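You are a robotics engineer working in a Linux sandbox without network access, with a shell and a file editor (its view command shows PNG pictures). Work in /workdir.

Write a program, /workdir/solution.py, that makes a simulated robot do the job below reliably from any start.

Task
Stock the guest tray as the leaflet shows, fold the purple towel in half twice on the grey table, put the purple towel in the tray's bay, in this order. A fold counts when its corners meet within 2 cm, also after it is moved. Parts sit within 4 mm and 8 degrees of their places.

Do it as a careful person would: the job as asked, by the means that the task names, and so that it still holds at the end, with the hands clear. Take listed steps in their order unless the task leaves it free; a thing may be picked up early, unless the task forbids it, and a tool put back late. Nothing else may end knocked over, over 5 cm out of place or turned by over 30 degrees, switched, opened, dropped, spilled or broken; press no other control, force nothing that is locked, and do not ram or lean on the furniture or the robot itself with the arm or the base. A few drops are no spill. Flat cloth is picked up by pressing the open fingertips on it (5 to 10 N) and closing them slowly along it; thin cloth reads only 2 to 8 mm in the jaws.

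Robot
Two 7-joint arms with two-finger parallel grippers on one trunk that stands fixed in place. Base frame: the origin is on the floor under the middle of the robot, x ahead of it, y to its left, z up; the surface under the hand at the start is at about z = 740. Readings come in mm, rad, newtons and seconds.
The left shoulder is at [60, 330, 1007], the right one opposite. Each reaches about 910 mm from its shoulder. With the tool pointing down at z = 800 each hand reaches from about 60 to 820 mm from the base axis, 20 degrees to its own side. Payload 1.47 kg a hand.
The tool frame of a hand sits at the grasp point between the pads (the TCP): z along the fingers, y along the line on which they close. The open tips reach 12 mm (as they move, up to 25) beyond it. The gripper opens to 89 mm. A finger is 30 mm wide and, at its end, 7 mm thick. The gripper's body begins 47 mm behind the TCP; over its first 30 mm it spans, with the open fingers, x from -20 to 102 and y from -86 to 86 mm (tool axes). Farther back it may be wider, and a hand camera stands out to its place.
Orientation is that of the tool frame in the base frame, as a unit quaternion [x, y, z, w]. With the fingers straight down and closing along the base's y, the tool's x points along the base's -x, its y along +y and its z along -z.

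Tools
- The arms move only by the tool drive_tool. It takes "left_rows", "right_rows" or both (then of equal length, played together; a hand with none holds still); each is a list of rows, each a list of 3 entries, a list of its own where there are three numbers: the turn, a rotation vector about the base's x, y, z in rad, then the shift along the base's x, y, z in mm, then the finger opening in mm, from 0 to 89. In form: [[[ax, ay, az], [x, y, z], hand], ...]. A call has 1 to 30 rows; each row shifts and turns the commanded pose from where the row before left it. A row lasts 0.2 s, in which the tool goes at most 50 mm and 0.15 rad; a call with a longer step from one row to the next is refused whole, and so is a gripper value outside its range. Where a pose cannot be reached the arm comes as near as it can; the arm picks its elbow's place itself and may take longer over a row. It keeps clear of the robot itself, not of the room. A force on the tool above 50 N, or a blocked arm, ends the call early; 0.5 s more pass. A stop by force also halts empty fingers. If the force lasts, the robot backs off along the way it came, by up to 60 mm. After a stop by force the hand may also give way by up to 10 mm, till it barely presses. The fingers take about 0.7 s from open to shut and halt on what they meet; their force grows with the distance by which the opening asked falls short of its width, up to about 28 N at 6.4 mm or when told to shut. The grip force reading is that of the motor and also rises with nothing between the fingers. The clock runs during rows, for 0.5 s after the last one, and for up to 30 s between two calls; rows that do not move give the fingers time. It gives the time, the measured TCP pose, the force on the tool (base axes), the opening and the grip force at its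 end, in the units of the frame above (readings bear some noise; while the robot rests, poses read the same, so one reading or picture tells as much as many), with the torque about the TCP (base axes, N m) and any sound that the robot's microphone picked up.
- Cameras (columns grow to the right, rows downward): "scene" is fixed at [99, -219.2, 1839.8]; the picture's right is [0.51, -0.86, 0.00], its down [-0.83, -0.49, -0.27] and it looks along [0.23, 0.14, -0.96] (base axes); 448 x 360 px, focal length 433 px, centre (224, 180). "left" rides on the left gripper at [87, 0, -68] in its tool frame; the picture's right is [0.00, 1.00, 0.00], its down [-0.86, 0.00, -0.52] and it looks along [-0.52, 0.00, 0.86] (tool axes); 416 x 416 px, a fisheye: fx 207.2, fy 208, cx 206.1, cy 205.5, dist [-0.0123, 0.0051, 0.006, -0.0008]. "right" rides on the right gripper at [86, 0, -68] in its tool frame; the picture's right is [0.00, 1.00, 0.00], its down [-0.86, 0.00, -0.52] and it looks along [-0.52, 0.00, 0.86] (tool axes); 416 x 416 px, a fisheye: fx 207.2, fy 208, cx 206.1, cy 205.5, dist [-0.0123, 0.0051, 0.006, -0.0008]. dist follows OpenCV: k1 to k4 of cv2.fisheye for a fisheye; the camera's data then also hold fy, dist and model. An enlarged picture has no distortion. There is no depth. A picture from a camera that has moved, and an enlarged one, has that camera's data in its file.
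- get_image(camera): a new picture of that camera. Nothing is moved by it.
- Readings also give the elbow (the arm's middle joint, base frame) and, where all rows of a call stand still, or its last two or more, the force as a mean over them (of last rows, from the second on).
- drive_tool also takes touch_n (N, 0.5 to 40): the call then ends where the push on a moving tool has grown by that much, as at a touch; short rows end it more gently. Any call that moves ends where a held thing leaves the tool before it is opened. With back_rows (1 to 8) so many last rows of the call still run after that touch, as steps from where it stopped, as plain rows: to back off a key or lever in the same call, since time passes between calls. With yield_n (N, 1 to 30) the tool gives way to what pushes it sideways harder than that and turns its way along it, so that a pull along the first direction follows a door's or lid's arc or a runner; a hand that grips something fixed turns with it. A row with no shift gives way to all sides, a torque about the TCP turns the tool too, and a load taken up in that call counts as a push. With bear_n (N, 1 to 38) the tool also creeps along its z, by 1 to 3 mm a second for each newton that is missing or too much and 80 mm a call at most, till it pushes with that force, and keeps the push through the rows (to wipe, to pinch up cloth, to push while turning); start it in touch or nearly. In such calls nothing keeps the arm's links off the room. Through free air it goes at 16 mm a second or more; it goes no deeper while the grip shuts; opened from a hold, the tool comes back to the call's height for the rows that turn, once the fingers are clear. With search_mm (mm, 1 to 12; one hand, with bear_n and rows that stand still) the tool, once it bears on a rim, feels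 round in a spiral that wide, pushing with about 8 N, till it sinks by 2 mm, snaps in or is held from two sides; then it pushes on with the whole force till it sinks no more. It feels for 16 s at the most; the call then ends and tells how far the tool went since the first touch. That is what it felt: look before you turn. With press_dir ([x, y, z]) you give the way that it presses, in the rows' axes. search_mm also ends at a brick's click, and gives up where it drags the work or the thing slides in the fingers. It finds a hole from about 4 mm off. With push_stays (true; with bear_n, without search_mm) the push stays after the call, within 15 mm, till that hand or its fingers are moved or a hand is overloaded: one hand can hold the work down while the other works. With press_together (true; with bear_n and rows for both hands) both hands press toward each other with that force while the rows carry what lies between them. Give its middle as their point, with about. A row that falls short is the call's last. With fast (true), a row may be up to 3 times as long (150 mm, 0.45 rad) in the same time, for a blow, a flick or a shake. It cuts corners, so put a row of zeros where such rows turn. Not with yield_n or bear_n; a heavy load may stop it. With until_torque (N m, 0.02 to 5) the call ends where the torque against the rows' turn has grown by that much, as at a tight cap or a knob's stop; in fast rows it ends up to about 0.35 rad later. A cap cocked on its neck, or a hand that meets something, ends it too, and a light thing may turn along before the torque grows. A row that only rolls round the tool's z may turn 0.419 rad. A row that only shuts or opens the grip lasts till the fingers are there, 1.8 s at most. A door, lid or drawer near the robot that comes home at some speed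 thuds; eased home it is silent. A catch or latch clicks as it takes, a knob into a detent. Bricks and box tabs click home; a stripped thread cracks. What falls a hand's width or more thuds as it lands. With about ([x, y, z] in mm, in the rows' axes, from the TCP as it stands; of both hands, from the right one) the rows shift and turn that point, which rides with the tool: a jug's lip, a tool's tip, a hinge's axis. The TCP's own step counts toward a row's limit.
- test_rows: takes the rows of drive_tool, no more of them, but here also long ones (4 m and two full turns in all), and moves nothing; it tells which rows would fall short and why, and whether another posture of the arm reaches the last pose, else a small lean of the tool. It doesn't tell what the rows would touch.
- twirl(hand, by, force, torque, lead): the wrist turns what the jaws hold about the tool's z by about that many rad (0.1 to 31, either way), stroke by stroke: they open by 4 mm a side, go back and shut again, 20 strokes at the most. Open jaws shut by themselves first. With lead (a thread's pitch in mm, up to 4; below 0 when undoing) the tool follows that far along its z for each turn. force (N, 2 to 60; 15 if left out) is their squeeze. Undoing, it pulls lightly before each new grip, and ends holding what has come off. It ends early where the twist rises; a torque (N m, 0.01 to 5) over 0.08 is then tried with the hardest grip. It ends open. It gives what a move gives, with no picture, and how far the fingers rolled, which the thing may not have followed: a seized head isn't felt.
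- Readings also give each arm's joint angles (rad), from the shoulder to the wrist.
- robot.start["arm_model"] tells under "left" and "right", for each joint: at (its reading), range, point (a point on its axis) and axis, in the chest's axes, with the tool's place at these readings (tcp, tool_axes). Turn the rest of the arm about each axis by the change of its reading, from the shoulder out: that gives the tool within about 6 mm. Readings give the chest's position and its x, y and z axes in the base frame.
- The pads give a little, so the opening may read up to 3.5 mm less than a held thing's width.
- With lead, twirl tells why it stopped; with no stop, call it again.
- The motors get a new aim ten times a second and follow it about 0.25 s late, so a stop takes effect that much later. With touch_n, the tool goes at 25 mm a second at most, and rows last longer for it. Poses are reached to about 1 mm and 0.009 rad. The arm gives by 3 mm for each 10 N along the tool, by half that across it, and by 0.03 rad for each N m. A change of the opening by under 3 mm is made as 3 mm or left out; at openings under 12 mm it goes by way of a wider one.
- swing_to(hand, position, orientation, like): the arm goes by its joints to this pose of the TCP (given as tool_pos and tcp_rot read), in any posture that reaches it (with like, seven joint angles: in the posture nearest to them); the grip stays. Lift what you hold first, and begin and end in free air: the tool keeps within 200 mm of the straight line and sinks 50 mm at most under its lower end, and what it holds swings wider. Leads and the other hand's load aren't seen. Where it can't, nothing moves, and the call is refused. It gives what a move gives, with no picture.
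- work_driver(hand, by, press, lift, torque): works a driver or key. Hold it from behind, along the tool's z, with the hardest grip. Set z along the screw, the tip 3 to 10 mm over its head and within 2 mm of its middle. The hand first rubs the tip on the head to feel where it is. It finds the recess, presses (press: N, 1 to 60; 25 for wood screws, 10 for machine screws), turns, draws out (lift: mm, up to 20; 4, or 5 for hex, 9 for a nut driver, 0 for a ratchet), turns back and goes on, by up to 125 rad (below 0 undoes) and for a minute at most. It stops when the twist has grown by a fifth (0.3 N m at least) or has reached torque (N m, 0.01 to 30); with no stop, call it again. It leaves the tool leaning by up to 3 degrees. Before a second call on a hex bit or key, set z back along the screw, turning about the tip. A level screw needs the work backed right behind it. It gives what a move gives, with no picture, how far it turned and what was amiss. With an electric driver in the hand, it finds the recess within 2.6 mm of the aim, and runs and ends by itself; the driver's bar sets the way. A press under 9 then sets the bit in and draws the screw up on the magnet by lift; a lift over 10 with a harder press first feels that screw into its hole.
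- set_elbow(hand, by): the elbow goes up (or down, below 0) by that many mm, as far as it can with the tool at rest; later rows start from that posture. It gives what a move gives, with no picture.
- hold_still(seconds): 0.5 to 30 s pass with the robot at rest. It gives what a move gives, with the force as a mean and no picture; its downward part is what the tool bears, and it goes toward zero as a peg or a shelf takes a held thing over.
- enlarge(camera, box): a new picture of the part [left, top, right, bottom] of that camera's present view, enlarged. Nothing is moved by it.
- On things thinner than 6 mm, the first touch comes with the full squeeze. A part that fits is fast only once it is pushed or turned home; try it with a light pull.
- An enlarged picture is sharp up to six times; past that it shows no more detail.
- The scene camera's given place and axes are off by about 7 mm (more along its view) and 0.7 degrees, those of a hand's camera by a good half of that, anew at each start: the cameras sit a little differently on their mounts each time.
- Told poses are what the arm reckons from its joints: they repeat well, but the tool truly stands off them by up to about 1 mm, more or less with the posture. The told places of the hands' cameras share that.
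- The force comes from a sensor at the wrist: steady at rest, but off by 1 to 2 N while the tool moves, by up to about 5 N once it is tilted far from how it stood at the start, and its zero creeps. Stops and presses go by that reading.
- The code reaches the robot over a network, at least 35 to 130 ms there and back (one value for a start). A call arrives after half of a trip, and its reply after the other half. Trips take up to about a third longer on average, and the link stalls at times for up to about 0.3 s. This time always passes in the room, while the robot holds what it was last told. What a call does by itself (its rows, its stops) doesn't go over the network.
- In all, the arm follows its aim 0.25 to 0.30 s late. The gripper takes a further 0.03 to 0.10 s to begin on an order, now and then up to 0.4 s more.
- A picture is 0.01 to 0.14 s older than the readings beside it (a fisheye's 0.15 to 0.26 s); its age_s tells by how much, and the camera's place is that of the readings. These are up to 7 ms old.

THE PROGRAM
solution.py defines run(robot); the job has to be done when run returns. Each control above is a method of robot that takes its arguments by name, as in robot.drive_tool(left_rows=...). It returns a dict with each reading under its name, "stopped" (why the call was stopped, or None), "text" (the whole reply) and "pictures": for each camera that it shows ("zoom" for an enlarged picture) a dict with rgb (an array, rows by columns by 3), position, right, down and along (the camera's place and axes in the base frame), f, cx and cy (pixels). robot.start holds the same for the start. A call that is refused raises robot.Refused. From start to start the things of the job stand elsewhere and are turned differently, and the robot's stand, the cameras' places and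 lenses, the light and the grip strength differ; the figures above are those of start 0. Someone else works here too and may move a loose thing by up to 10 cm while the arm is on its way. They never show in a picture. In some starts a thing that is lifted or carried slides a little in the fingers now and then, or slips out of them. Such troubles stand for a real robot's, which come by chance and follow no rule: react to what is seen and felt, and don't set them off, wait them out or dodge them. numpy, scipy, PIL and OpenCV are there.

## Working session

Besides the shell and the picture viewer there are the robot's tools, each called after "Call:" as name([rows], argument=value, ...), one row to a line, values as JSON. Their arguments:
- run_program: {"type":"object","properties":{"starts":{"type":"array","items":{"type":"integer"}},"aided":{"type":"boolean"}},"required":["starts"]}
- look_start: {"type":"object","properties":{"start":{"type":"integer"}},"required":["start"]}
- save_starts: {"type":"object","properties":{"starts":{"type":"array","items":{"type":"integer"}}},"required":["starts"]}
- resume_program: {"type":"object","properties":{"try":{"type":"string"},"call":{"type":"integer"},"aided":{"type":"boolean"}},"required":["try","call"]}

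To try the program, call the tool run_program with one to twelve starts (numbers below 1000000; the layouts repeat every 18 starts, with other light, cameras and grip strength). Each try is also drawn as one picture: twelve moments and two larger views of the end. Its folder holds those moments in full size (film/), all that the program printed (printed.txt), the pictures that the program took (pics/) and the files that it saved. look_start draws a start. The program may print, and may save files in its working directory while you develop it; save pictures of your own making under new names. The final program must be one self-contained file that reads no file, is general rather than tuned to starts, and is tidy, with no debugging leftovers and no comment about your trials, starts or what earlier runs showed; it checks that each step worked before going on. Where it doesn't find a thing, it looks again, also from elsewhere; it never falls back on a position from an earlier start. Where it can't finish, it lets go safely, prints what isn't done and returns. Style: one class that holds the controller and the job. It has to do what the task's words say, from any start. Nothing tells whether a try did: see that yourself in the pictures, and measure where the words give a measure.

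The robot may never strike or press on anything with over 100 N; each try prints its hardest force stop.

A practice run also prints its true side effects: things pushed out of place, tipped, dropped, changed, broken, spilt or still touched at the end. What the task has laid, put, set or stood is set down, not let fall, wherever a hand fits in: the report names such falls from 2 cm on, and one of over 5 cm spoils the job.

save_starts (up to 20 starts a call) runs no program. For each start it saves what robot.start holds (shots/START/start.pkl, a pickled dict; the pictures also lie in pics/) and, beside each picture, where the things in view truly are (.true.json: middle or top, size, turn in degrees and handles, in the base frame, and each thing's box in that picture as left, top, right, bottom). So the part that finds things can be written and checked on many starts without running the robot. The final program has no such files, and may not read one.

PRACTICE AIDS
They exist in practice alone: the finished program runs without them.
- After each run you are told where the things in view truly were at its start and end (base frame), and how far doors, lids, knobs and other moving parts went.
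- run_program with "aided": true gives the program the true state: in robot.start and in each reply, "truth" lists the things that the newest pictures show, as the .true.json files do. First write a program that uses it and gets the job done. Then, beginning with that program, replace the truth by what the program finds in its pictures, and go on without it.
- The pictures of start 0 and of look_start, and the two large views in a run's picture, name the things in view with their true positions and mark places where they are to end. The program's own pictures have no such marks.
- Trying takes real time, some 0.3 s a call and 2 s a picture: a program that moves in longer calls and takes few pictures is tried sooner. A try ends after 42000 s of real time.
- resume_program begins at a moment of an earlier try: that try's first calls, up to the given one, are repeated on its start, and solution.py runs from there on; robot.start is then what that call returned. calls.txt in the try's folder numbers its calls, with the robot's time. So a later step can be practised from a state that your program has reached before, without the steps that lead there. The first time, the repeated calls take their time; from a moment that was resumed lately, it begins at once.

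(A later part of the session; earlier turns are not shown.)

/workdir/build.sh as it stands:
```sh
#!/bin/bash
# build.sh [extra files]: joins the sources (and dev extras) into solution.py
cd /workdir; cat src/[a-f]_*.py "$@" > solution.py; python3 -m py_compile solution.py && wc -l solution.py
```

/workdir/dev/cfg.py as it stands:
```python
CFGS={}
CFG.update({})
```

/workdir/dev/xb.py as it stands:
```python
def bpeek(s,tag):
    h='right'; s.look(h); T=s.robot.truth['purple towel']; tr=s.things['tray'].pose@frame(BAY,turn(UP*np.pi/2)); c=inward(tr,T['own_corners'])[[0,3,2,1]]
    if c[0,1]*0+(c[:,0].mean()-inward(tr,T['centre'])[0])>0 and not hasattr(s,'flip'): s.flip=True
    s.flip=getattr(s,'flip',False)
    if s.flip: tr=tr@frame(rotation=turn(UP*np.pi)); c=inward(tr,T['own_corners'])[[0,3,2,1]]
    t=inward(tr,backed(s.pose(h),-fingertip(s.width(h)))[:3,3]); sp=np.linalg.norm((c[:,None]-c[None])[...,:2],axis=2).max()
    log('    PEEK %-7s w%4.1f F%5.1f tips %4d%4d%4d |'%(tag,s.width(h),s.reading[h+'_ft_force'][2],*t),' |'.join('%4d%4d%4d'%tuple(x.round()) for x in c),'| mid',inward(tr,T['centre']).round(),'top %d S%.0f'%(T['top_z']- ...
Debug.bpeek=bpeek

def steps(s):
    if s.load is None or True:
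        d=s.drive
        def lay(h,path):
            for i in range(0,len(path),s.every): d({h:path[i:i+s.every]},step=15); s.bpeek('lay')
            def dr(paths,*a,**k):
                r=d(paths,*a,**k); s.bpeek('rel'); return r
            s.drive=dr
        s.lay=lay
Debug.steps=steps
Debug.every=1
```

Call:
run_program(starts=[76,72,73,74,75,77,78,79,80,81,82,83], aided=true)

```text
start 76: the program ran to its end; ended at 714 s after 450 calls; force stops 0; side effects: none; picture: runs/067_start76/film.png
truly, at the start (base frame, mm): bamboo guest tray middle [454.0, -363.0, 752.0], turned -94.0 degrees; white soap dish middle [285.0, 385.0, 758.0], turned 141.0 degrees; bamboo soap rack middle [441.0, 402.0, 753.0], turned 159.0 degrees; orange guest soap middle [314.0, 290.0, 762.0], turned 82.0 degrees; blue tooth mug middle [434.0, 211.0, 790.0], turned -103.0 degrees; green guest bottle middle [271.0, 225.0, 790.0], turned 128.0 degrees; pink guest bottle middle [351.0, 210.0, 763.0], turned -14.0 degrees; yellow guest bottle middle [439.0, 99.0, 786.0], turned 3.0 degrees; purple towel middle [409.0, 6.0, 744.0], its own corners [[270.0, 164.0, 753.0], [216.0, -76.0, 743.0], [547.0, -148.0, 743.0], [596.0, 86.0, 744.0]], 99% lying open; grey table top [645.0, -70.0, 740.0], turned -90.0 degrees; tray's bay top [458.0, -309.0, 747.0], turned -94.0 degrees; toiletries board middle [353.0, 278.0, 744.0], turned -91.0 degrees; guest tray leaflet middle [710.0, -120.0, 873.0], turned -90.0 degrees
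truly, at the end (base frame, mm): bamboo guest tray middle [454.0, -363.0, 752.0], turned -94.0 degrees; white soap dish middle [362.0, -445.0, 768.0], turned -94.0 degrees; bamboo soap rack middle [364.0, -443.0, 767.0], turned -93.0 degrees; orange guest soap middle [362.0, -446.0, 785.0], turned -94.0 degrees; blue tooth mug middle [444.0, -449.0, 788.0], turned -169.0 degrees; green guest bottle middle [512.0, -420.0, 788.0], turned 36.0 degrees; pink guest bottle middle [549.0, -458.0, 788.0], turned -86.0 degrees; yellow guest bottle middle [507.0, -490.0, 788.0], turned -69.0 degrees; purple towel middle [457.0, -312.0, 761.0], its own corners [[391.0, -255.0, 750.0], [393.0, -247.0, 773.0], [392.0, -240.0, 756.0], [393.0, -242.0, 751.0]], 26% lying open; grey table top [645.0, -70.0, 740.0], turned -90.0 degrees; tray's bay top [458.0, -309.0, 747.0], turned -94.0 degrees; toiletries board middle [353.0, 278.0, 744.0], turned -91.0 degrees

start 72: the program ran to its end; ended at 576 s after 378 calls; force stops 0; side effects: none; picture: runs/067_start72/film.png
truly, at the start (base frame, mm): bamboo guest tray middle [435.0, -358.0, 752.0], turned 82.0 degrees; white soap dish middle [317.0, 407.0, 758.0], turned -135.0 degrees; bamboo soap rack middle [438.0, 376.0, 753.0], turned -111.0 degrees; orange guest soap middle [297.0, 317.0, 762.0], turned -6.0 degrees; blue tooth mug middle [398.0, 227.0, 790.0], turned -92.0 degrees; green guest bottle middle [308.0, 241.0, 790.0], turned -2.0 degrees; pink guest bottle middle [328.0, 195.0, 790.0], turned 175.0 degrees; yellow guest bottle middle [390.0, 157.0, 790.0], turned -2.0 degrees; purple towel middle [426.0, 20.0, 743.0], its own corners [[256.0, 148.0, 754.0], [248.0, -98.0, 743.0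], [592.0, -106.0, 743.0], [603.0, 136.0, 744.0]], 100% lying open; grey table top [645.0, -20.0, 740.0], turned -90.0 degrees; tray's bay top [428.0, -412.0, 747.0], turned 82.0 degrees; toiletries board middle [355.0, 289.0, 744.0], turned -92.0 degrees; guest tray leaflet middle [712.0, -111.0, 873.0], turned -90.0 degrees
truly, at the end (base frame, mm): bamboo guest tray middle [435.0, -358.0, 752.0], turned 82.0 degrees; white soap dish middle [534.0, -284.0, 768.0], turned 82.0 degrees; bamboo soap rack middle [532.0, -281.0, 767.0], turned -99.0 degrees; orange guest soap middle [532.0, -282.0, 785.0], turned -97.0 degrees; blue tooth mug middle [454.0, -272.0, 788.0], turned -148.0 degrees; green guest bottle middle [381.0, -297.0, 788.0], turned -60.0 degrees; pink guest bottle middle [346.0, -258.0, 788.0], turned 130.0 degrees; yellow guest bottle middle [390.0, -228.0, 788.0], turned -45.0 degrees; purple towel middle [426.0, -409.0, 762.0], its own corners [[361.0, -354.0, 750.0], [364.0, -344.0, 771.0], [360.0, -338.0, 758.0], [363.0, -342.0, 753.0]], 26% lying open; grey table top [645.0, -20.0, 740.0], turned -90.0 degrees; tray's bay top [428.0, -412.0, 747.0], turned 82.0 degrees; toiletries board middle [355.0, 289.0, 744.0], turned -92.0 degrees

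start 73: the program ran to its end; ended at 542 s after 335 calls; force stops 0; side effects: none; picture: runs/067_start73/film.png
truly, at the start (base frame, mm): bamboo guest tray middle [473.0, -526.0, 752.0], turned 17.0 degrees; white soap dish middle [354.0, 349.0, 758.0], turned 50.0 degrees; bamboo soap rack middle [444.0, 246.0, 753.0], turned -93.0 degrees; orange guest soap middle [375.0, 219.0, 762.0], turned -3.0 degrees; blue tooth mug middle [401.0, 135.0, 790.0], turned -139.0 degrees; green guest bottle middle [319.0, 114.0, 790.0], turned 174.0 degrees; pink guest bottle middle [359.0, 66.0, 790.0], turned 172.0 degrees; yellow guest bottle middle [480.0, 401.0, 754.0], turned -3.0 degrees; purple towel middle [492.0, -101.0, 743.0], its own corners [[322.0, 28.0, 743.0], [315.0, -220.0, 743.0], [658.0, -226.0, 743.0], [666.0, 15.0, 756.0]], 100% lying open; grey table top [695.0, -120.0, 740.0], turned -90.0 degrees; tray's bay top [421.0, -542.0, 747.0], turned 17.0 degrees; toiletries board middle [395.0, 214.0, 744.0], turned -93.0 degrees; guest tray leaflet middle [760.0, -170.0, 873.0], turned -90.0 degrees
truly, at the end (base frame, mm): bamboo guest tray middle [473.0, -526.0, 752.0], turned 17.0 degrees; white soap dish middle [582.0, -582.0, 768.0], turned 17.0 degrees; bamboo soap rack middle [581.0, -582.0, 767.0], turned -162.0 degrees; orange guest soap middle [582.0, -583.0, 785.0], turned -162.0 degrees; blue tooth mug middle [557.0, -507.0, 788.0], turned 151.0 degrees; green guest bottle middle [504.0, -452.0, 788.0], turned 93.0 degrees; pink guest bottle middle [526.0, -403.0, 788.0], turned 83.0 degrees; yellow guest bottle middle [572.0, -431.0, 788.0], turned -163.0 degrees; purple towel middle [424.0, -539.0, 761.0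], its own corners [[443.0, -454.0, 750.0], [456.0, -454.0, 772.0], [455.0, -447.0, 756.0], [451.0, -446.0, 750.0]], 26% lying open; grey table top [695.0, -120.0, 740.0], turned -90.0 degrees; tray's bay top [421.0, -542.0, 747.0], turned 17.0 degrees; toiletries board middle [395.0, 214.0, 744.0], turned -93.0 degrees

start 74: the program ran to its end; ended at 476 s after 290 calls; force stops 0; side effects: none; picture: runs/067_start74/film.png
truly, at the start (base frame, mm): bamboo guest tray middle [413.0, -373.0, 752.0], turned 180.0 degrees; white soap dish middle [303.0, 369.0, 758.0], turned 134.0 degrees; bamboo soap rack middle [401.0, 270.0, 753.0], turned -91.0 degrees; orange guest soap middle [308.0, 262.0, 762.0], turned -1.0 degrees; blue tooth mug middle [412.0, 176.0, 790.0], turned -144.0 degrees; green guest bottle middle [282.0, 205.0, 790.0], turned -107.0 degrees; pink guest bottle middle [285.0, 107.0, 790.0], turned 176.0 degrees; yellow guest bottle middle [333.0, 108.0, 790.0], turned 13.0 degrees; purple towel middle [410.0, -89.0, 743.0], its own corners [[235.0, 36.0, 743.0], [236.0, -212.0, 743.0], [579.0, -210.0, 743.0], [584.0, 31.0, 744.0]], 100% lying open; grey table top [645.0, -70.0, 740.0], turned -90.0 degrees; tray's bay top [468.0, -374.0, 747.0], turned 180.0 degrees; toiletries board middle [353.0, 236.0, 744.0], turned -91.0 degrees; guest tray leaflet middle [712.0, -99.0, 873.0], turned -90.0 degrees
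truly, at the end (base frame, mm): bamboo guest tray middle [413.0, -373.0, 752.0], turned 180.0 degrees; white soap dish middle [327.0, -287.0, 768.0], turned -1.0 degrees; bamboo soap rack middle [327.0, -289.0, 767.0], turned 180.0 degrees; orange guest soap middle [328.0, -284.0, 785.0], turned -1.0 degrees; blue tooth mug middle [327.0, -368.0, 788.0], turned 152.0 degrees; green guest bottle middle [361.0, -434.0, 788.0], turned 160.0 degrees; pink guest bottle middle [324.0, -474.0, 788.0], turned 91.0 degrees; yellow guest bottle middle [290.0, -434.0, 788.0], turned -64.0 degrees; purple towel middle [467.0, -366.0, 761.0], its own corners [[519.0, -294.0, 750.0], [526.0, -297.0, 773.0], [534.0, -298.0, 757.0], [531.0, -294.0, 751.0]], 27% lying open; grey table top [645.0, -70.0, 740.0], turned -90.0 degrees; tray's bay top [468.0, -374.0, 747.0], turned 180.0 degrees; toiletries board middle [353.0, 236.0, 744.0], turned -91.0 degrees

start 75: the program ran to its end; ended at 618 s after 389 calls; force stops 0; side effects: none; picture: runs/067_start75/film.png
truly, at the start (base frame, mm): bamboo guest tray middle [410.0, -400.0, 752.0], turned 61.0 degrees; white soap dish middle [412.0, 488.0, 758.0], turned 86.0 degrees; bamboo soap rack middle [403.0, 376.0, 753.0], turned -84.0 degrees; orange guest soap middle [320.0, 336.0, 762.0], turned 154.0 degrees; blue tooth mug middle [410.0, 281.0, 790.0], turned -84.0 degrees; green guest bottle middle [295.0, 434.0, 790.0], turned 158.0 degrees; pink guest bottle middle [343.0, 239.0, 790.0], turned 56.0 degrees; yellow guest bottle middle [440.0, 211.0, 790.0], turned -11.0 degrees; purple towel middle [443.0, 58.0, 744.0], its own corners [[267.0, 177.0, 751.0], [273.0, -70.0, 743.0], [614.0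, -57.0, 752.0], [612.0, 184.0, 750.0]], 100% lying open; grey table top [645.0, 30.0, 740.0], turned -90.0 degrees; tray's bay top [383.0, -447.0, 747.0], turned 61.0 degrees; guest tray leaflet middle [710.0, -20.0, 873.0], turned -90.0 degrees; toiletries board middle [359.0, 336.0, 744.0], turned -84.0 degrees
truly, at the end (base frame, mm): bamboo guest tray middle [410.0, -400.0, 752.0], turned 61.0 degrees; white soap dish middle [527.0, -364.0, 768.0], turned 61.0 degrees; bamboo soap rack middle [526.0, -364.0, 767.0], turned -119.0 degrees; orange guest soap middle [528.0, -365.0, 785.0], turned 61.0 degrees; blue tooth mug middle [457.0, -325.0, 788.0], turned -76.0 degrees; green guest bottle middle [382.0, -324.0, 788.0], turned 45.0 degrees; pink guest bottle middle [364.0, -274.0, 788.0], turned 4.0 degrees; yellow guest bottle middle [416.0, -263.0, 788.0], turned -56.0 degrees; purple towel middle [377.0, -444.0, 761.0], its own corners [[341.0, -363.0, 750.0], [341.0, -359.0, 774.0], [351.0, -351.0, 757.0], [347.0, -352.0, 752.0]], 27% lying open; grey table top [645.0, 30.0, 740.0], turned -90.0 degrees; tray's bay top [383.0, -447.0, 747.0], turned 61.0 degrees; toiletries board middle [359.0, 336.0, 744.0], turned -84.0 degrees

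start 77: the program ran to its end; ended at 595 s after 380 calls; force stops 0; side effects: none; picture: runs/067_start77/film.png
truly, at the start (base frame, mm): bamboo guest tray middle [490.0, -386.0, 752.0], turned -174.0 degrees; white soap dish middle [343.0, 423.0, 758.0], turned -40.0 degrees; bamboo soap rack middle [352.0, 227.0, 753.0], turned 136.0 degrees; orange guest soap middle [305.0, 338.0, 760.0], turned -6.0 degrees; blue tooth mug middle [482.0, 390.0, 790.0], turned 20.0 degrees; green guest bottle middle [389.0, 330.0, 790.0], turned 67.0 degrees; pink guest bottle middle [470.0, 509.0, 754.0], turned 180.0 degrees; yellow guest bottle middle [367.0, 98.0, 758.0], turned -179.0 degrees; purple towel middle [500.0, -7.0, 744.0], its own corners [[325.0, 117.0, 743.0], [327.0, -131.0, 743.0], [666.0, -126.0, 756.0], [667.0, 115.0, 759.0]], 100% lying open; grey table top [695.0, -20.0, 740.0], turned -90.0 degrees; tray's bay top [544.0, -380.0, 747.0], turned -174.0 degrees; toiletries board middle [400.0, 310.0, 744.0], turned -90.0 degrees; guest tray leaflet middle [760.0, -70.0, 873.0], turned -90.0 degrees
truly, at the end (base frame, mm): bamboo guest tray middle [490.0, -387.0, 752.0], turned -174.0 degrees; white soap dish middle [393.0, -310.0, 768.0], turned -175.0 degrees; bamboo soap rack middle [392.0, -313.0, 767.0], turned 5.0 degrees; orange guest soap middle [395.0, -312.0, 785.0], turned 5.0 degrees; blue tooth mug middle [403.0, -391.0, 788.0], turned -78.0 degrees; green guest bottle middle [446.0, -453.0, 788.0], turned -92.0 degrees; pink guest bottle middle [412.0, -497.0, 788.0], turned -131.0 degrees; yellow guest bottle middle [374.0, -462.0, 788.0], turned 46.0 degrees; purple towel middle [539.0, -376.0,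 761.0], its own corners [[588.0, -299.0, 750.0], [594.0, -303.0, 773.0], [604.0, -302.0, 756.0], [600.0, -299.0, 752.0]], 27% lying open; grey table top [695.0, -20.0, 740.0], turned -90.0 degrees; tray's bay top [544.0, -382.0, 747.0], turned -174.0 degrees; toiletries board middle [400.0, 310.0, 744.0], turned -90.0 degrees

start 78: the program ran to its end; ended at 136 s after 92 calls; force stops 0; side effects: none; picture: runs/067_start78/film.png
truly, at the start (base frame, mm): bamboo guest tray middle [457.0, -470.0, 752.0], turned -85.0 degrees; white soap dish middle [419.0, 293.0, 758.0], turned -161.0 degrees; bamboo soap rack middle [309.0, 304.0, 750.0], turned -78.0 degrees; orange guest soap middle [355.0, 185.0, 762.0], turned 0.0 degrees; blue tooth mug middle [463.0, 112.0, 790.0], turned -104.0 degrees; green guest bottle middle [346.0, 83.0, 790.0], turned -167.0 degrees; pink guest bottle middle [371.0, 11.0, 790.0], turned -77.0 degrees; yellow guest bottle middle [430.0, -54.0, 758.0], turned 0.0 degrees; purple towel middle [466.0, -153.0, 743.0], its own corners [[302.0, -15.0, 743.0], [283.0, -262.0, 743.0], [625.0, -286.0, 743.0], [649.0, -46.0, 744.0]], 100% lying open; grey table top [695.0, -170.0, 740.0], turned -90.0 degrees; tray's bay top [453.0, -415.0, 747.0], turned -85.0 degrees; toiletries board middle [400.0, 160.0, 744.0], turned -90.0 degrees; guest tray leaflet middle [760.0, -220.0, 873.0], turned -90.0 degrees
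truly, at the end (base frame, mm): bamboo guest tray middle [457.0, -470.0, 752.0], turned -85.0 degrees; white soap dish middle [419.0, 293.0, 758.0], turned -161.0 degrees; bamboo soap rack middle [309.0, 304.0, 750.0], turned -78.0 degrees; orange guest soap middle [355.0, 185.0, 762.0], turned 0.0 degrees; blue tooth mug middle [463.0, 112.0, 790.0], turned -104.0 degrees; green guest bottle middle [346.0, 83.0, 790.0], turned -167.0 degrees; pink guest bottle middle [371.0, 11.0, 790.0], turned -77.0 degrees; yellow guest bottle middle [430.0, -54.0, 758.0], turned 0.0 degrees; purple towel middle [466.0, -153.0, 743.0], its own corners [[302.0, -15.0, 743.0], [283.0, -262.0, 743.0], [625.0, -286.0, 743.0], [649.0, -46.0, 744.0]], 100% lying open; grey table top [695.0, -170.0, 740.0], turned -90.0 degrees; tray's bay top [453.0, -415.0, 747.0], turned -85.0 degrees; toiletries board middle [400.0, 160.0, 744.0], turned -90.0 degrees
Not done: look over the table, stock the tray, fold the towel, put the towel in the bay (the rack is not to be seen).

start 79: the program ran to its end; ended at 623 s after 403 calls; force stops 0; side effects: none; picture: runs/067_start79/film.png
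truly, at the start (base frame, mm): bamboo guest tray middle [421.0, -399.0, 752.0], turned 83.0 degrees; white soap dish middle [412.0, 462.0, 757.0], turned 143.0 degrees; bamboo soap rack middle [432.0, 352.0, 753.0], turned 112.0 degrees; orange guest soap middle [315.0, 331.0, 762.0], turned 0.0 degrees; blue tooth mug middle [406.0, 247.0, 790.0], turned -90.0 degrees; green guest bottle middle [255.0, 388.0, 781.0], turned 140.0 degrees; pink guest bottle middle [334.0, 211.0, 790.0], turned 12.0 degrees; yellow guest bottle middle [399.0, 89.0, 758.0], turned -175.0 degrees; purple towel middle [406.0, 30.0, 744.0], its own corners [[262.0, 184.0, 751.0], [212.0, -58.0, 742.0], [550.0, -120.0, 743.0], [599.0, 117.0, 744.0]], 100% lying open; grey table top [645.0, -20.0, 740.0], turned -90.0 degrees; tray's bay top [414.0, -453.0, 747.0], turned 83.0 degrees; guest tray leaflet middle [710.0, -70.0, 873.0], turned -90.0 degrees; toiletries board middle [360.0, 306.0, 744.0], turned -90.0 degrees
truly, at the end (base frame, mm): bamboo guest tray middle [421.0, -399.0, 752.0], turned 83.0 degrees; white soap dish middle [517.0, -322.0, 768.0], turned 83.0 degrees; bamboo soap rack middle [516.0, -322.0, 767.0], turned 83.0 degrees; orange guest soap middle [516.0, -321.0, 785.0], turned -97.0 degrees; blue tooth mug middle [437.0, -312.0, 788.0], turned -150.0 degrees; green guest bottle middle [365.0, -340.0, 788.0], turned 44.0 degrees; pink guest bottle middle [330.0, -300.0, 788.0], turned -38.0 degrees; yellow guest bottle middle [373.0, -269.0, 788.0], turned 137.0 degrees; purple towel middle [414.0, -452.0, 763.0], its own corners [[351.0, -397.0, 750.0], [349.0, -387.0, 773.0], [347.0, -382.0, 755.0], [354.0, -385.0, 752.0]], 27% lying open; grey table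 top [645.0, -20.0, 740.0], turned -90.0 degrees; tray's bay top [414.0, -453.0, 747.0], turned 83.0 degrees; toiletries board middle [360.0, 306.0, 744.0], turned -90.0 degrees

start 80: the program ran to its end; ended at 588 s after 372 calls; force stops 0; side effects: none; picture: runs/067_start80/film.png
truly, at the start (base frame, mm): bamboo guest tray middle [472.0, -346.0, 752.0], turned 112.0 degrees; white soap dish middle [387.0, 452.0, 758.0], turned -107.0 degrees; bamboo soap rack middle [448.0, 345.0, 753.0], turned -90.0 degrees; orange guest soap middle [307.0, 332.0, 760.0], turned -1.0 degrees; blue tooth mug middle [445.0, 250.0, 790.0], turned -90.0 degrees; green guest bottle middle [531.0, 173.0, 754.0], turned 92.0 degrees; pink guest bottle middle [362.0, 268.0, 790.0], turned -133.0 degrees; yellow guest bottle middle [440.0, 180.0, 790.0], turned 0.0 degrees; purple towel middle [499.0, -6.0, 744.0], its own corners [[326.0, 119.0, 743.0], [325.0, -129.0, 743.0], [665.0, -127.0, 754.0], [668.0, 114.0, 760.0]], 100% lying open; grey table top [695.0, -20.0, 740.0], turned -90.0 degrees; tray's bay top [492.0, -397.0, 747.0], turned 112.0 degrees; toiletries board middle [400.0, 310.0, 744.0], turned -90.0 degrees; guest tray leaflet middle [760.0, -70.0, 873.0], turned -90.0 degrees
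truly, at the end (base frame, mm): bamboo guest tray middle [472.0, -346.0, 752.0], turned 112.0 degrees; white soap dish middle [518.0, -233.0, 768.0], turned 112.0 degrees; bamboo soap rack middle [520.0, -233.0, 767.0], turned 111.0 degrees; orange guest soap middle [518.0, -234.0, 785.0], turned -68.0 degrees; blue tooth mug middle [444.0, -262.0, 788.0], turned -89.0 degrees; green guest bottle middle [395.0, -321.0, 788.0], turned -15.0 degrees; pink guest bottle middle [344.0, -304.0, 788.0], turned 159.0 degrees; yellow guest bottle middle [367.0, -256.0, 788.0], turned -45.0 degrees; purple towel middle [488.0, -394.0, 761.0], its own corners [[400.0, -376.0, 750.0], [400.0, -367.0, 774.0], [398.0, -360.0, 756.0], [394.0, -365.0, 750.0]], 27% lying open; grey table top [695.0, -20.0, 740.0], turned -90.0 degrees; tray's bay top [492.0, -397.0, 747.0], turned 112.0 degrees; toiletries board middle [400.0, 310.0, 744.0], turned -90.0 degrees

start 81: the program ran to its end; ended at 655 s after 422 calls; force stops 0; side effects: none; picture: runs/067_start81/film.png
truly, at the start (base frame, mm): bamboo guest tray middle [474.0, -427.0, 752.0], turned -167.0 degrees; white soap dish middle [362.0, 419.0, 756.0], turned -152.0 degrees; bamboo soap rack middle [448.0, 295.0, 753.0], turned -90.0 degrees; orange guest soap middle [324.0, 279.0, 762.0], turned -144.0 degrees; blue tooth mug middle [445.0, 200.0, 790.0], turned -90.0 degrees; green guest bottle middle [412.0, 35.0, 758.0], turned -178.0 degrees; pink guest bottle middle [526.0, 362.0, 754.0], turned -90.0 degrees; yellow guest bottle middle [460.0, 116.0, 795.0], turned 76.0 degrees; purple towel middle [474.0, 0.0, 744.0], its own corners [[321.0, 145.0, 753.0], [286.0, -98.0, 743.0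], [625.0, -142.0, 743.0], [659.0, 97.0, 744.0]], 100% lying open; grey table top [695.0, -70.0, 740.0], turned -90.0 degrees; tray's bay top [527.0, -414.0, 747.0], turned -167.0 degrees; toiletries board middle [400.0, 260.0, 744.0], turned -90.0 degrees; guest tray leaflet middle [760.0, -120.0, 873.0], turned -90.0 degrees
truly, at the end (base frame, mm): bamboo guest tray middle [474.0, -427.0, 752.0], turned -167.0 degrees; white soap dish middle [370.0, -364.0, 768.0], turned -167.0 degrees; bamboo soap rack middle [370.0, -365.0, 767.0], turned -167.0 degrees; orange guest soap middle [371.0, -364.0, 785.0], turned -167.0 degrees; blue tooth mug middle [389.0, -441.0, 788.0], turned -164.0 degrees; green guest bottle middle [438.0, -499.0, 788.0], turned 131.0 degrees; pink guest bottle middle [413.0, -548.0, 788.0], turned -6.0 degrees; yellow guest bottle middle [369.0, -516.0, 788.0], turned -8.0 degrees; purple towel middle [523.0, -402.0, 761.0], its own corners [[561.0, -321.0, 750.0], [568.0, -323.0, 771.0], [579.0, -325.0, 756.0], [575.0, -319.0, 750.0]], 27% lying open; grey table top [695.0, -70.0, 740.0], turned -90.0 degrees; tray's bay top [527.0, -415.0, 747.0], turned -167.0 degrees; toiletries board middle [400.0, 260.0, 744.0], turned -90.0 degrees

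start 82: the program ran to its end; ended at 549 s after 351 calls; force stops 0; side effects: none; picture: runs/067_start82/film.png
truly, at the start (base frame, mm): bamboo guest tray middle [416.0, -436.0, 752.0], turned 75.0 degrees; white soap dish middle [344.0, 412.0, 758.0], turned -80.0 degrees; bamboo soap rack middle [437.0, 260.0, 750.0], turned -82.0 degrees; orange guest soap middle [324.0, 309.0, 762.0], turned -34.0 degrees; blue tooth mug middle [384.0, 145.0, 790.0], turned -79.0 degrees; green guest bottle middle [327.0, 207.0, 790.0], turned 3.0 degrees; pink guest bottle middle [409.0, 363.0, 790.0], turned -84.0 degrees; yellow guest bottle middle [288.0, 143.0, 790.0], turned 59.0 degrees; purple towel middle [436.0, -33.0, 744.0], its own corners [[269.0, 100.0, 743.0], [257.0, -147.0, 743.0], [598.0, -162.0, 749.0], [613.0, 79.0, 756.0]], 100% lying open; grey table top [645.0, -70.0, 740.0], turned -90.0 degrees; tray's bay top [402.0, -489.0, 747.0], turned 75.0 degrees; toiletries board middle [350.0, 260.0, 744.0], turned -90.0 degrees; guest tray leaflet middle [695.0, -173.0, 873.0], turned -90.0 degrees
truly, at the end (base frame, mm): bamboo guest tray middle [416.0, -436.0, 752.0], turned 75.0 degrees; white soap dish middle [522.0, -373.0, 768.0], turned -105.0 degrees; bamboo soap rack middle [522.0, -375.0, 767.0], turned -106.0 degrees; orange guest soap middle [521.0, -375.0, 785.0], turned -106.0 degrees; blue tooth mug middle [445.0, -353.0, 788.0], turned -134.0 degrees; green guest bottle middle [371.0, -370.0, 788.0], turned -103.0 degrees; pink guest bottle middle [341.0, -325.0, 788.0], turned -81.0 degrees; yellow guest bottle middle [389.0, -301.0, 788.0], turned -3.0 degrees; purple towel middle [396.0, -490.0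, 761.0], its own corners [[336.0, -420.0, 750.0], [344.0, -415.0, 775.0], [347.0, -407.0, 757.0], [345.0, -412.0, 750.0]], 27% lying open; grey table top [645.0, -70.0, 740.0], turned -90.0 degrees; tray's bay top [402.0, -489.0, 747.0], turned 75.0 degrees; toiletries board middle [350.0, 260.0, 744.0], turned -90.0 degrees

start 83: the program ran to its end; ended at 582 s after 379 calls; force stops 0; side effects: none; picture: runs/067_start83/film.png
truly, at the start (base frame, mm): bamboo guest tray middle [435.0, -424.0, 752.0], turned 92.0 degrees; white soap dish middle [287.0, 382.0, 758.0], turned -88.0 degrees; bamboo soap rack middle [407.0, 295.0, 753.0], turned -86.0 degrees; orange guest soap middle [314.0, 279.0, 762.0], turned 4.0 degrees; blue tooth mug middle [410.0, 200.0, 790.0], turned -86.0 degrees; green guest bottle middle [235.0, 162.0, 754.0], turned -81.0 degrees; pink guest bottle middle [345.0, 157.0, 790.0], turned 177.0 degrees; yellow guest bottle middle [435.0, 383.0, 790.0], turned -37.0 degrees; purple towel middle [452.0, -45.0, 744.0], its own corners [[276.0, 75.0, 743.0], [282.0, -172.0, 743.0], [618.0, -161.0, 760.0], [618.0, 80.0, 760.0]], 100% lying open; grey table top [645.0, -70.0, 740.0], turned -90.0 degrees; tray's bay top [437.0, -478.0, 747.0], turned 92.0 degrees; toiletries board middle [361.0, 257.0, 744.0], turned -86.0 degrees; guest tray leaflet middle [710.0, -120.0, 873.0], turned -90.0 degrees
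truly, at the end (base frame, mm): bamboo guest tray middle [435.0, -424.0, 752.0], turned 92.0 degrees; white soap dish middle [517.0, -334.0, 768.0], turned 92.0 degrees; bamboo soap rack middle [517.0, -334.0, 767.0], turned -87.0 degrees; orange guest soap middle [517.0, -334.0, 785.0], turned -89.0 degrees; blue tooth mug middle [438.0, -336.0, 788.0], turned -145.0 degrees; green guest bottle middle [371.0, -374.0, 788.0], turned -80.0 degrees; pink guest bottle middle [330.0, -340.0, 788.0], turned 127.0 degrees; yellow guest bottle middle [369.0, -304.0, 788.0], turned -118.0 degrees; purple towel middle [430.0, -479.0, 761.0], its own corners [[357.0, -429.0, 750.0], [358.0, -424.0, 775.0], [358.0, -415.0, 755.0], [351.0, -419.0, 750.0]], 27% lying open; grey table top [645.0, -70.0, 740.0], turned -90.0 degrees; tray's bay top [437.0, -478.0, 747.0], turned 92.0 degrees; toiletries board middle [361.0, 257.0, 744.0], turned -86.0 degrees
```

```bash
cd /workdir; grep -n -A1 "_FOLD = " src/d_plan.py; grep -n -A1 "_FOLD = " solution.py | head; python3 dev/fin.py 067; python3 dev/mf.py 067 2>&1 | tail -20; grep -H -E "TROUBLE" runs/067_start*/out.txt | cut -c1-200; cat runs/067_start78/out.txt | cut -c1-220 | head -60
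```

```text
999:NEAR_FOLD = {"left": ((-35, -25, 0), (43, -18.5, 0)), "right": ((-35, 25, 0), (39, 40, 0))}
1000:LEFT_FOLD = ((75, 50, 0), (77.5, -43.5, 0))
1001-FOLDED_SIZE = (173, 130)
067_72   [  5.  10. -12.  19.] [ 3.  9.  2. 15. 12.  9.] S15 [ 1. 12. -3. 15.  2. 10.] S15.3 
067_73   [  5.  10. -12.  18.] [ 2.  9.  6. 16. 17. 11.] S20 [-5. 10. -3. 13.  4. 12.] S13.3 
067_74   [  5.   8. -10.  16.] [ 2.  7.  8. 12. 16.  4.] S16 [ 0. 12.  4. 15.  3.  7.] S15.5 
067_75   [ 6.  7. -4. 12.] [ 4.  7.  7. 14.  8.  1.] S16 [ 0. 13.  3. 15. -2.  4.] S15.3 
067_76   [ 7.  8. -9. 14.] [ 6.  9.  9. 14. 17.  4.] S17 [ 1. 13.  0. 15.  2.  8.] S15.0 
067_77   [ 5.  6. -8. 12.] [ 3.  6. 10. 15. 14.  2.] S18 [ 1. 12.  4. 16.  4.  6.] S16.5 
067_79   [ 6. 10. -7. 21.] [ 4. 10.  2. 12. 12.  7.] S14 [ 2. 12. -6. 14. -3. 10.] S15.2 
067_80   [  3.   8. -10.  13.] [ 1.  7.  8. 13. 14.  2.] S15 [-2. 13.  4. 16.  3.  9.] S16.5 
067_81   [ 6.  7. -6. 13.] [ 4.  8.  7. 13.  9.  1.] S15 [ -2. -14.  -8. -17.  -4.  -6.] S18.8 
067_82   [ 5.  7. -8. 16.] [ 2.  8.  8. 18. 13.  8.] S20 [ 6. 10.  7. 16.  6.  7.] S17.5 
067_83   [ 2.  7. -8. 14.] [ 0.  6.  5. 17.  9.  5.] S18 [-6. 10.  1. 14.  1.  5.] S14.0 
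half [ 5.   8.  -8.5 15.3] [1.3 1.3 2.3 2.9]
post [ 2.8  7.8  6.5 14.5 12.8  4.9] [1.6 1.3 2.5 1.9 3.  3.3]
final [-0.4  9.4  0.3 12.   1.5  6.5] [3.2 7.5 4.5 9.2 3.  4.6]
final spread mean 15.7 sd 1.5 max 18.8  post 16.8
067  72 | dish          true -0.4 -2.0  0.0  0deg | rack 0.7      true  2.3  0.4  0.5 -1deg | soap 1.0      true  1.3  0.2  0.0  1deg | mug 0.5      true  0.3 -1.4  0.0  0deg | 0.3 1.3 2.1
067  73 | dish 0.2      true  0.4  0.3  0.0  0deg | rack 1.6      true -0.6  0.6  0.5  1deg | soap 0.5      true  0.1 -0.7  0.0  1deg | mug 1.8      true -1.6 -1.0  0.0  0deg | 3.1 0.8 2.1
067  74 | dish 0.6      true -1.5 -0.3  0.0 -1deg | rack 1.0      true -1.5  1.7  0.5  0deg | soap 1.7      true -2.5 -3.3  0.0 -1deg | mug 0.4      true -1.5  0.4  0.0  0deg | 1.2 0.3 1.0
067  75 | dish 0.3      true  0.7  0.8  0.0  0deg | rack 1.4      true  0.2  1.7  0.5  0deg | soap 1.2      true  0.3 -0.5  0.0  0deg | mug 1.0      true  0.9  0.7  0.0  0deg | 0.9 0.9 1.8
067  76 | dish 0.2      true  0.7 -0.4 -0.0  0deg | rack 2.9      true -1.4  1.5  0.5  1deg | soap 0.4      true  1.7 -0.3 -0.0  0deg | mug 1.0      true -1.0  1.4 -0.0  0deg | 1.5 2.1 1.6
067  77 | dish 2.0      true  0.9 -1.0 -0.0 -1deg | rack 3.4      true  2.2  1.9  0.5 -1deg | soap 1.0      true -0.9  1.2 -0.0 -1deg | mug 0.3      true -0.6  0.3 -0.0  0deg | 2.8 1.3 1.2
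067  78 | dish          true -850.9 114.3 -10.0 -76deg | rack          true -871.5  5.7 -16.5  7deg | soap          true -748.9 41.2 -23.0 85deg | mug          true -666.8 62.1  2.0  0deg |   
067  79 | dish 1.1      true  0.6 -0.2  0.0  0deg | rack 1.0      true  0.5  0.8  0.5  0deg | soap 0.8      true  1.5  0.9  0.0  0deg | mug 0.5      true  0.8  0.1  0.0  0deg | 2.7 1.3 1.0
067  80 | dish 0.4      true  0.0  0.7  0.0  0deg | rack 1.4      true -0.7 -1.1  0.5 -1deg | soap 0.7      true -0.9  1.1  0.0  0deg | mug 0.9      true  0.9 -0.1  0.0  0deg | 0.1 0.3 1.9
067  81 | dish 0.7      true -0.3  0.9 -0.0  0deg | rack 1.5      true -0.1  1.9  0.5  0deg | soap 0.4      true -1.3  1.1 -0.0  0deg | mug 0.8      true -1.5 -0.1 -0.0  0deg | 1.4 2.1 1.1
067  82 | dish 0.9      true  0.8 -0.4  0.0  0deg | rack 1.3      true -1.1 -0.9  0.5 -1deg | soap 1.1      true -1.4  0.1  0.0 -1deg | mug 0.5      true  0.2 -1.1  0.0  0deg | 0.5 2.5 1.1
067  83 | dish 0.4      true -0.4  0.6 -0.0  0deg | rack 0.9      true -0.4  0.6  0.5  1deg | soap 1.0      true -0.4  0.6 -0.0 -1deg | mug 0.3      true  0.3 -0.7 -0.0  0deg | 1.3 0.6 2.3
runs/067_start72/out.txt:  !! TROUBLE RuntimeError('stopped in row 20 (right hand): the held thing left the tool; the commanded pose is now the measured one')
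runs/067_start73/out.txt:  !! TROUBLE RuntimeError('the mug is gone')
runs/067_start75/out.txt:  !! TROUBLE RuntimeError('the left arm falls short')
runs/067_start76/out.txt:  !! TROUBLE Refused('it found no way there; nothing moved')
runs/067_start77/out.txt:  !! TROUBLE RuntimeError('stopped in row 11 (right hand): the held thing left the tool; the commanded pose is now the measured one')
runs/067_start78/out.txt:  !! TROUBLE RuntimeError('the rack is not to be seen')
runs/067_start81/out.txt:  !! TROUBLE RuntimeError('no room to set the dish down')
runs/067_start81/out.txt:  !! TROUBLE RuntimeError('stopped (left hand): the held thing left the tool; the commanded pose is now the measured one')
CFG {}
prepare  [t0 c0 cpu0]
 swing right [t0 c0 cpu0]
 swing left [t4 c1 cpu0]
    pic0 walls [500. 464. 740.] yaw 0 r0.00 
 swing left [t7 c4 cpu0]
 swing left [t15 c10 cpu1]
 swing left [t22 c16 cpu1]
 swing left [t30 c22 cpu1]
 swing left [t40 c28 cpu1]
 swing left [t47 c34 cpu1]
    pic12 walls [500. 464. 740.] yaw 0 r0.00 
    pic12 tray [ 456.3 -470.   740. ] yaw -85 r0.68 err [-0.7 -0. ] tilt 0/0 yaw -0.3
    pic12 leaflet [ 656. -216.  740.] yaw 0 r0.00 err [-7.5  4. ]
    pic12 yellow [431.4 -59.3 754. ] yaw 179 r0.69 err [ 1.4 -5.3 -4. ] tilt 90/90 yaw 0.0
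    pic12 pink [372.1  10.4 789.7] yaw -27 r0.70 err [ 1.1 -0.6 -0.3] tilt 1/0 yaw 0.0
    pic12 green [347.   82.6 789.6] yaw -10 r0.69 err [ 1.  -0.4 -0.4] tilt 1/0 yaw 0.0
    pic12 mug [464.9 111.5 790.1] yaw -10 r0.57 err [ 1.9 -0.5  0.1] tilt 1/0 yaw 0.0
    pic12 soap [354.8 184.  760.8] yaw 2 r0.56 err [-0.2 -1.  -1.2] tilt 8/0 yaw 2.2
    pic12 dish [420.  293.2 758.2] yaw 19 r0.61 err [1.  0.2 0.2] tilt 6/0 yaw -0.3
    pic12 rack [407.1 289.7 744.5] yaw 107 r0.29 err [ 98.1 -14.3  -5.5] tilt 0/17 yaw 5.5
 search rack left [t52 c39 cpu11]
  swing left [t70 c43 cpu11]
  swing left [t74 c47 cpu11]
  swing left [t79 c51 cpu11]
  swing left [t87 c57 cpu11]
  swing left [t94 c63 cpu11]
  swing left [t102 c69 cpu11]
  swing left [t110 c75 cpu12]
  swing left [t117 c81 cpu12]
  !! TROUBLE RuntimeError('the rack is not to be seen')
let_go left [t124 c86 cpu13]
swing left [t128 c88 cpu13]
let_go right [t130 c90 cpu13]
END t136 calls 92 pics 28 cpu 14 left bulges 412 411
```

```bash
cd /workdir && cat dev/fin.py | head -50; cat dev/ed.py; grep -n "soap" runs/067_start74/out.txt | cut -c1-200; ls runs/067_start78/pics | head -40
```

```text
import sys,re,glob,numpy as np
np.set_printoptions(precision=1,suppress=True,linewidth=200)
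def load(runs):
    out=[]
    for r in runs:
        for d in sorted(glob.glob('/workdir/runs/%s_start*'%r),key=lambda d:int(d.split('start')[1])):
            L=open(d+'/out.txt').read().split('\n')
            H=[l for l in L if 'HALF' in l]; S=[l for l in L if 'SPREAD' in l and 'BAY' not in l]; B=[l for l in L if 'PEEK free' in l]
            if not(H and S and B): continue
            h=np.array(re.findall(r'-?\d+\.?\d*',H[-1].split('HALF')[1]),float)
            p=np.array(re.findall(r'-?\d+',re.search(r'0,  0, ?\d+ (.*) top',S[0]).group(1)),float).reshape(3,3)[:,:2]
            n=np.array(re.findall(r'-?\d+',B[-1].split('tips')[1]),float); P=n[3:15].reshape(4,3)[:,:2]
            out.append((r+'_'+d.split('start')[1],h[[0,1,3,4]],p,(P-P[0])[1:],L[0]))
    return out
def spread(f):
    P=np.r_[[[0,0]],f]; return np.linalg.norm(P[:,None]-P[None],axis=2).max()
if __name__=='__main__':
    D=load(sys.argv[1:])
    for n,h,p,f,c in D: print('%-8s'%n,h,p.ravel(),'S%.0f'%spread(p),f.ravel(),'S%.1f'%spread(f),c[4:][:70] if len(c)>7 else '')
    for k,name in((1,'half'),(2,'post'),(3,'final')):
        X=np.array([d[k].ravel() for d in D]); print(name,X.mean(0),X.std(0))
    S=np.array([spread(d[3]) for d in D]); print('final spread mean %.1f sd %.1f max %.1f'%(S.mean(),S.std(),S.max()),' post',np.mean([spread(d[2]) for d in D]).round(1))
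def sub(f,a,b):
    s=open(f).read(); assert s.count(a)==1,(f,a,s.count(a)); open(f,'w').write(s.replace(a,b))
def between(f,a,b,new):
    s=open(f).read(); i=s.index(a); j=s.index(b,i); open(f,'w').write(s[:i]+new+s[j:])
A,B,C,D,P,E,F=['/workdir/src/'+n+'.py' for n in 'a_geometry b_models c_vision d_find d_plan e_cloth f_job'.split()]
19:    pic12 soap [308.5 261.  762.6] yaw -1 r0.58 err [ 0.5 -1.   0.6] tilt 2/0 yaw 0.3
26:    pic12 soap [308.9 260.8 762. ] yaw -1 r0.62 err [ 0.9 -1.2 -0. ] tilt 0/0 yaw -0.4
88:stock soap [t152 c99 cpu17]
89:   plan soap right direct cost 4.1 w62/16 lean/swivel [0.2 0.4 0.2 1.4]
91:    pic26 soap [307.9 261.5 762. ] yaw -1 r0.69 err [-0.1  0.5 -0. ] tilt 0/0 yaw 0.2
95:    pic27 soap [ 326.5 -287.8  806. ] yaw -0 r0.62 err [ 0.5  0.2 -0. ] tilt 2/0 yaw -0.2
106:    pic33 soap [ 328.  -284.7  784.5] yaw -1 r0.68 err [-0.  -0.7 -0.5] tilt 1/0 yaw 0.3
182:    inspect soap r0.61 [3.8 0.1 1.4]
236:    inspect soap r0.64 [4.  0.  1.1]
000_left.json
000_left.png
000_right.json
000_right.png
000_scene.json
000_scene.png
004_left.json
004_left.png
010_left.json
010_left.png
011_right.json
011_right.png
017_left.json
017_left.png
018_right.json
018_right.png
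024_left.json
024_left.png
025_right.json
025_right.png
031_left.json
031_left.png
032_right.json
032_right.png
039_left.json
039_left.png
040_right.json
040_right.png
046_left.json
046_left.png
047_right.json
047_right.png
051_left.json
051_left.png
056_left.json
056_left.png
060_left.json
060_left.png
067_left.json
067_left.png
```

View /workdir/runs/067_start78/film.png

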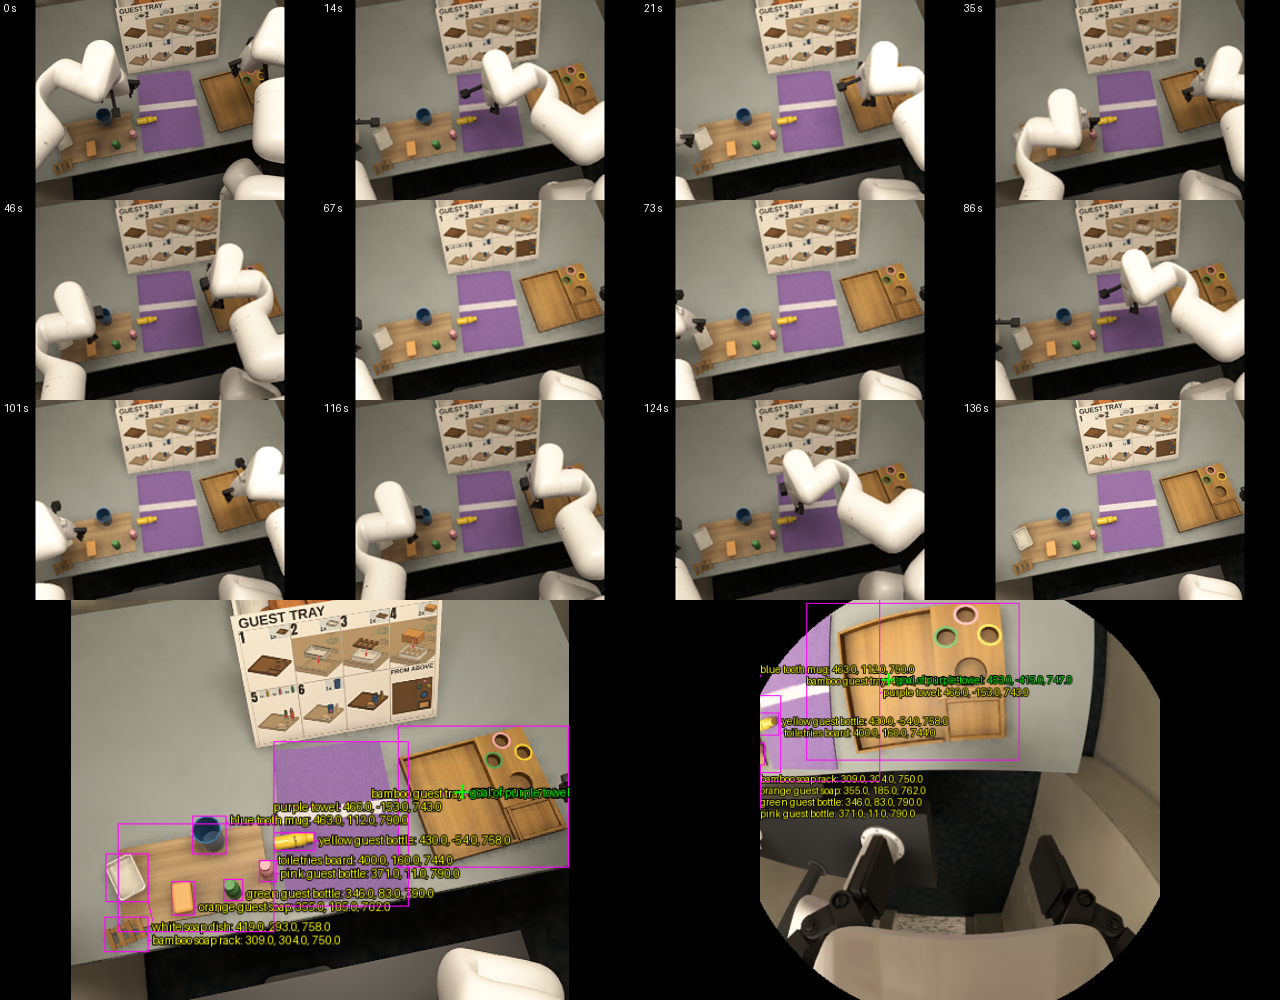

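```bash
cd /workdir && ls dev | head -100; ls runs/067_start78; sed -n 1,200p mk.py | cut -c1-260
```

```text
arm.py
cal0.npy
calR.pkl
cfg.py
cl.py
crop.py
debug.py
ds.py
e1.py
e10.py
e11.py
e12.py
e13.py
e2.py
e3.py
e4.py
e5.py
e6.py
e7.py
e8.py
e9.py
ed.py
fin.py
fk.py
fr.py
ft.py
g58.pkl
lay.py
lib0.py
m2.py
m3.py
m4.py
m5.py
m6.py
meas.py
mf.py
o1.txt
o2.txt
t1.py
t10.py
t11.py
t12.py
t13.py
t14.py
t15.py
t16.py
t17.py
t18.py
t19.py
t2.py
t20.py
t21.py
t22.py
t23.py
t24.py
t25.py
t26.py
t27.py
t28.py
t29.py
t3.py
t30.py
t31.py
t32.py
t33.py
t34.py
t35.py
t36.py
t37.py
t38.py
t39.py
t4.py
t40.py
t41.py
t42.py
t43.py
t44.py
t45.py
t46.py
t47.py
t48.py
t49.py
t5.py
t6.py
t7.py
t8.py
t9.py
tray0.pkl
world0.pkl
world1.pkl
world10.pkl
world11.pkl
world12.pkl
world13.pkl
world14.pkl
world15.pkl
world16.pkl
world17.pkl
world2.pkl
world3.pkl
calls.txt
film
film.png
joints.txt
notes.pkl
out.txt
pics
printed.txt
solution.py
views.pkl
import pickle,subprocess
def mk(cfgs={},default={},extra=[]):
    D={}
    for n,c in cfgs.items():
        p=pickle.load(open('/workdir/shots/%d/start.pkl'%n,'rb'))['pictures']['scene']['position']; k=round(float(p[0]+p[1]),1); assert k not in D; D[k]=c
    open('/workdir/dev/cfg.py','w').write('CFGS=%r\nCFG.update(%r)\n'%(D,default))
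    subprocess.run(['/workdir/build.sh','dev/debug.py',*extra,'dev/cfg.py']); print(list(cfgs))

def res(run,before,steps,**cfg):
    """dev build that goes on from the last call before a traced step of an earlier try"""
    import re,base64
    L=open('/workdir/runs/%s/out.txt'%run).read().split('\n'); i=[k for k,l in enumerate(L) if l.strip().startswith(before)][0]
    call=int(re.search(r' c(\d+) ',L[i]).group(1)); n=[int(re.search(r'pic(\d+)',l).group(1)) for l in L[:i] if re.search(r'pic\d',l)][-1]
    f=open('/workdir/runs/%s/views.pkl'%run,'rb'); D=[pickle.load(f) for _ in range(n+2)]
    S=dict(things=D[-1]['things'],brink=230 if D[-1]['things']['leaflet'][0,3]<640 else 280,**{d['hand']:(d['correction'],d['grey']) for d in D})
    cfg=dict(cfg,steps=steps,towel=1,state=base64.b64encode(pickle.dumps(S,2)).decode())
    open('/workdir/dev/cfg.py','w').write('CFGS={}\nCFG.update(%r)\n'%cfg)
    subprocess.run(['/workdir/build.sh','dev/debug.py','dev/cfg.py'],stdout=subprocess.DEVNULL); print('call',call)

def xp(run,call,code,**cfg):
    """dev build that runs some code from a call of an earlier try on"""
    import base64,textwrap
    n=sum(1 for l in open('/workdir/runs/%s/calls.txt'%run) if l.split()[0].isdigit() and int(l.split()[0])<=call and l.split()[-1] in('get_image','enlarge'))
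    f=open('/workdir/runs/%s/views.pkl'%run,'rb'); D=[pickle.load(f) for _ in range(n)]
    S=dict(things=D[-1]['things'],brink=230 if D[-1]['things']['leaflet'][0,3]<640 else 280,**{d['hand']:(d['correction'],d['grey']) for d in D})
    cfg=dict(cfg,steps=['xp'],towel=1,watch=1,state=base64.b64encode(pickle.dumps(S,2)).decode())
    open('/workdir/dev/cfg.py','w').write('CFGS={}\nCFG.update(%r)\ndef xp(s):\n    s.openings={h:(0.0 if s.width(h)<22 else s.width(h)) for h in HANDS}; T=s.things["towel"]; ahead,left=T.pose[:3,0],T.pose[:3,1]; h="right"\n%s\nDebug.xp=xp\n'%(cfg,textwrap.ind
    subprocess.run(['/workdir/build.sh','dev/debug.py','dev/xb.py','dev/cfg.py'],stdout=subprocess.DEVNULL)
```

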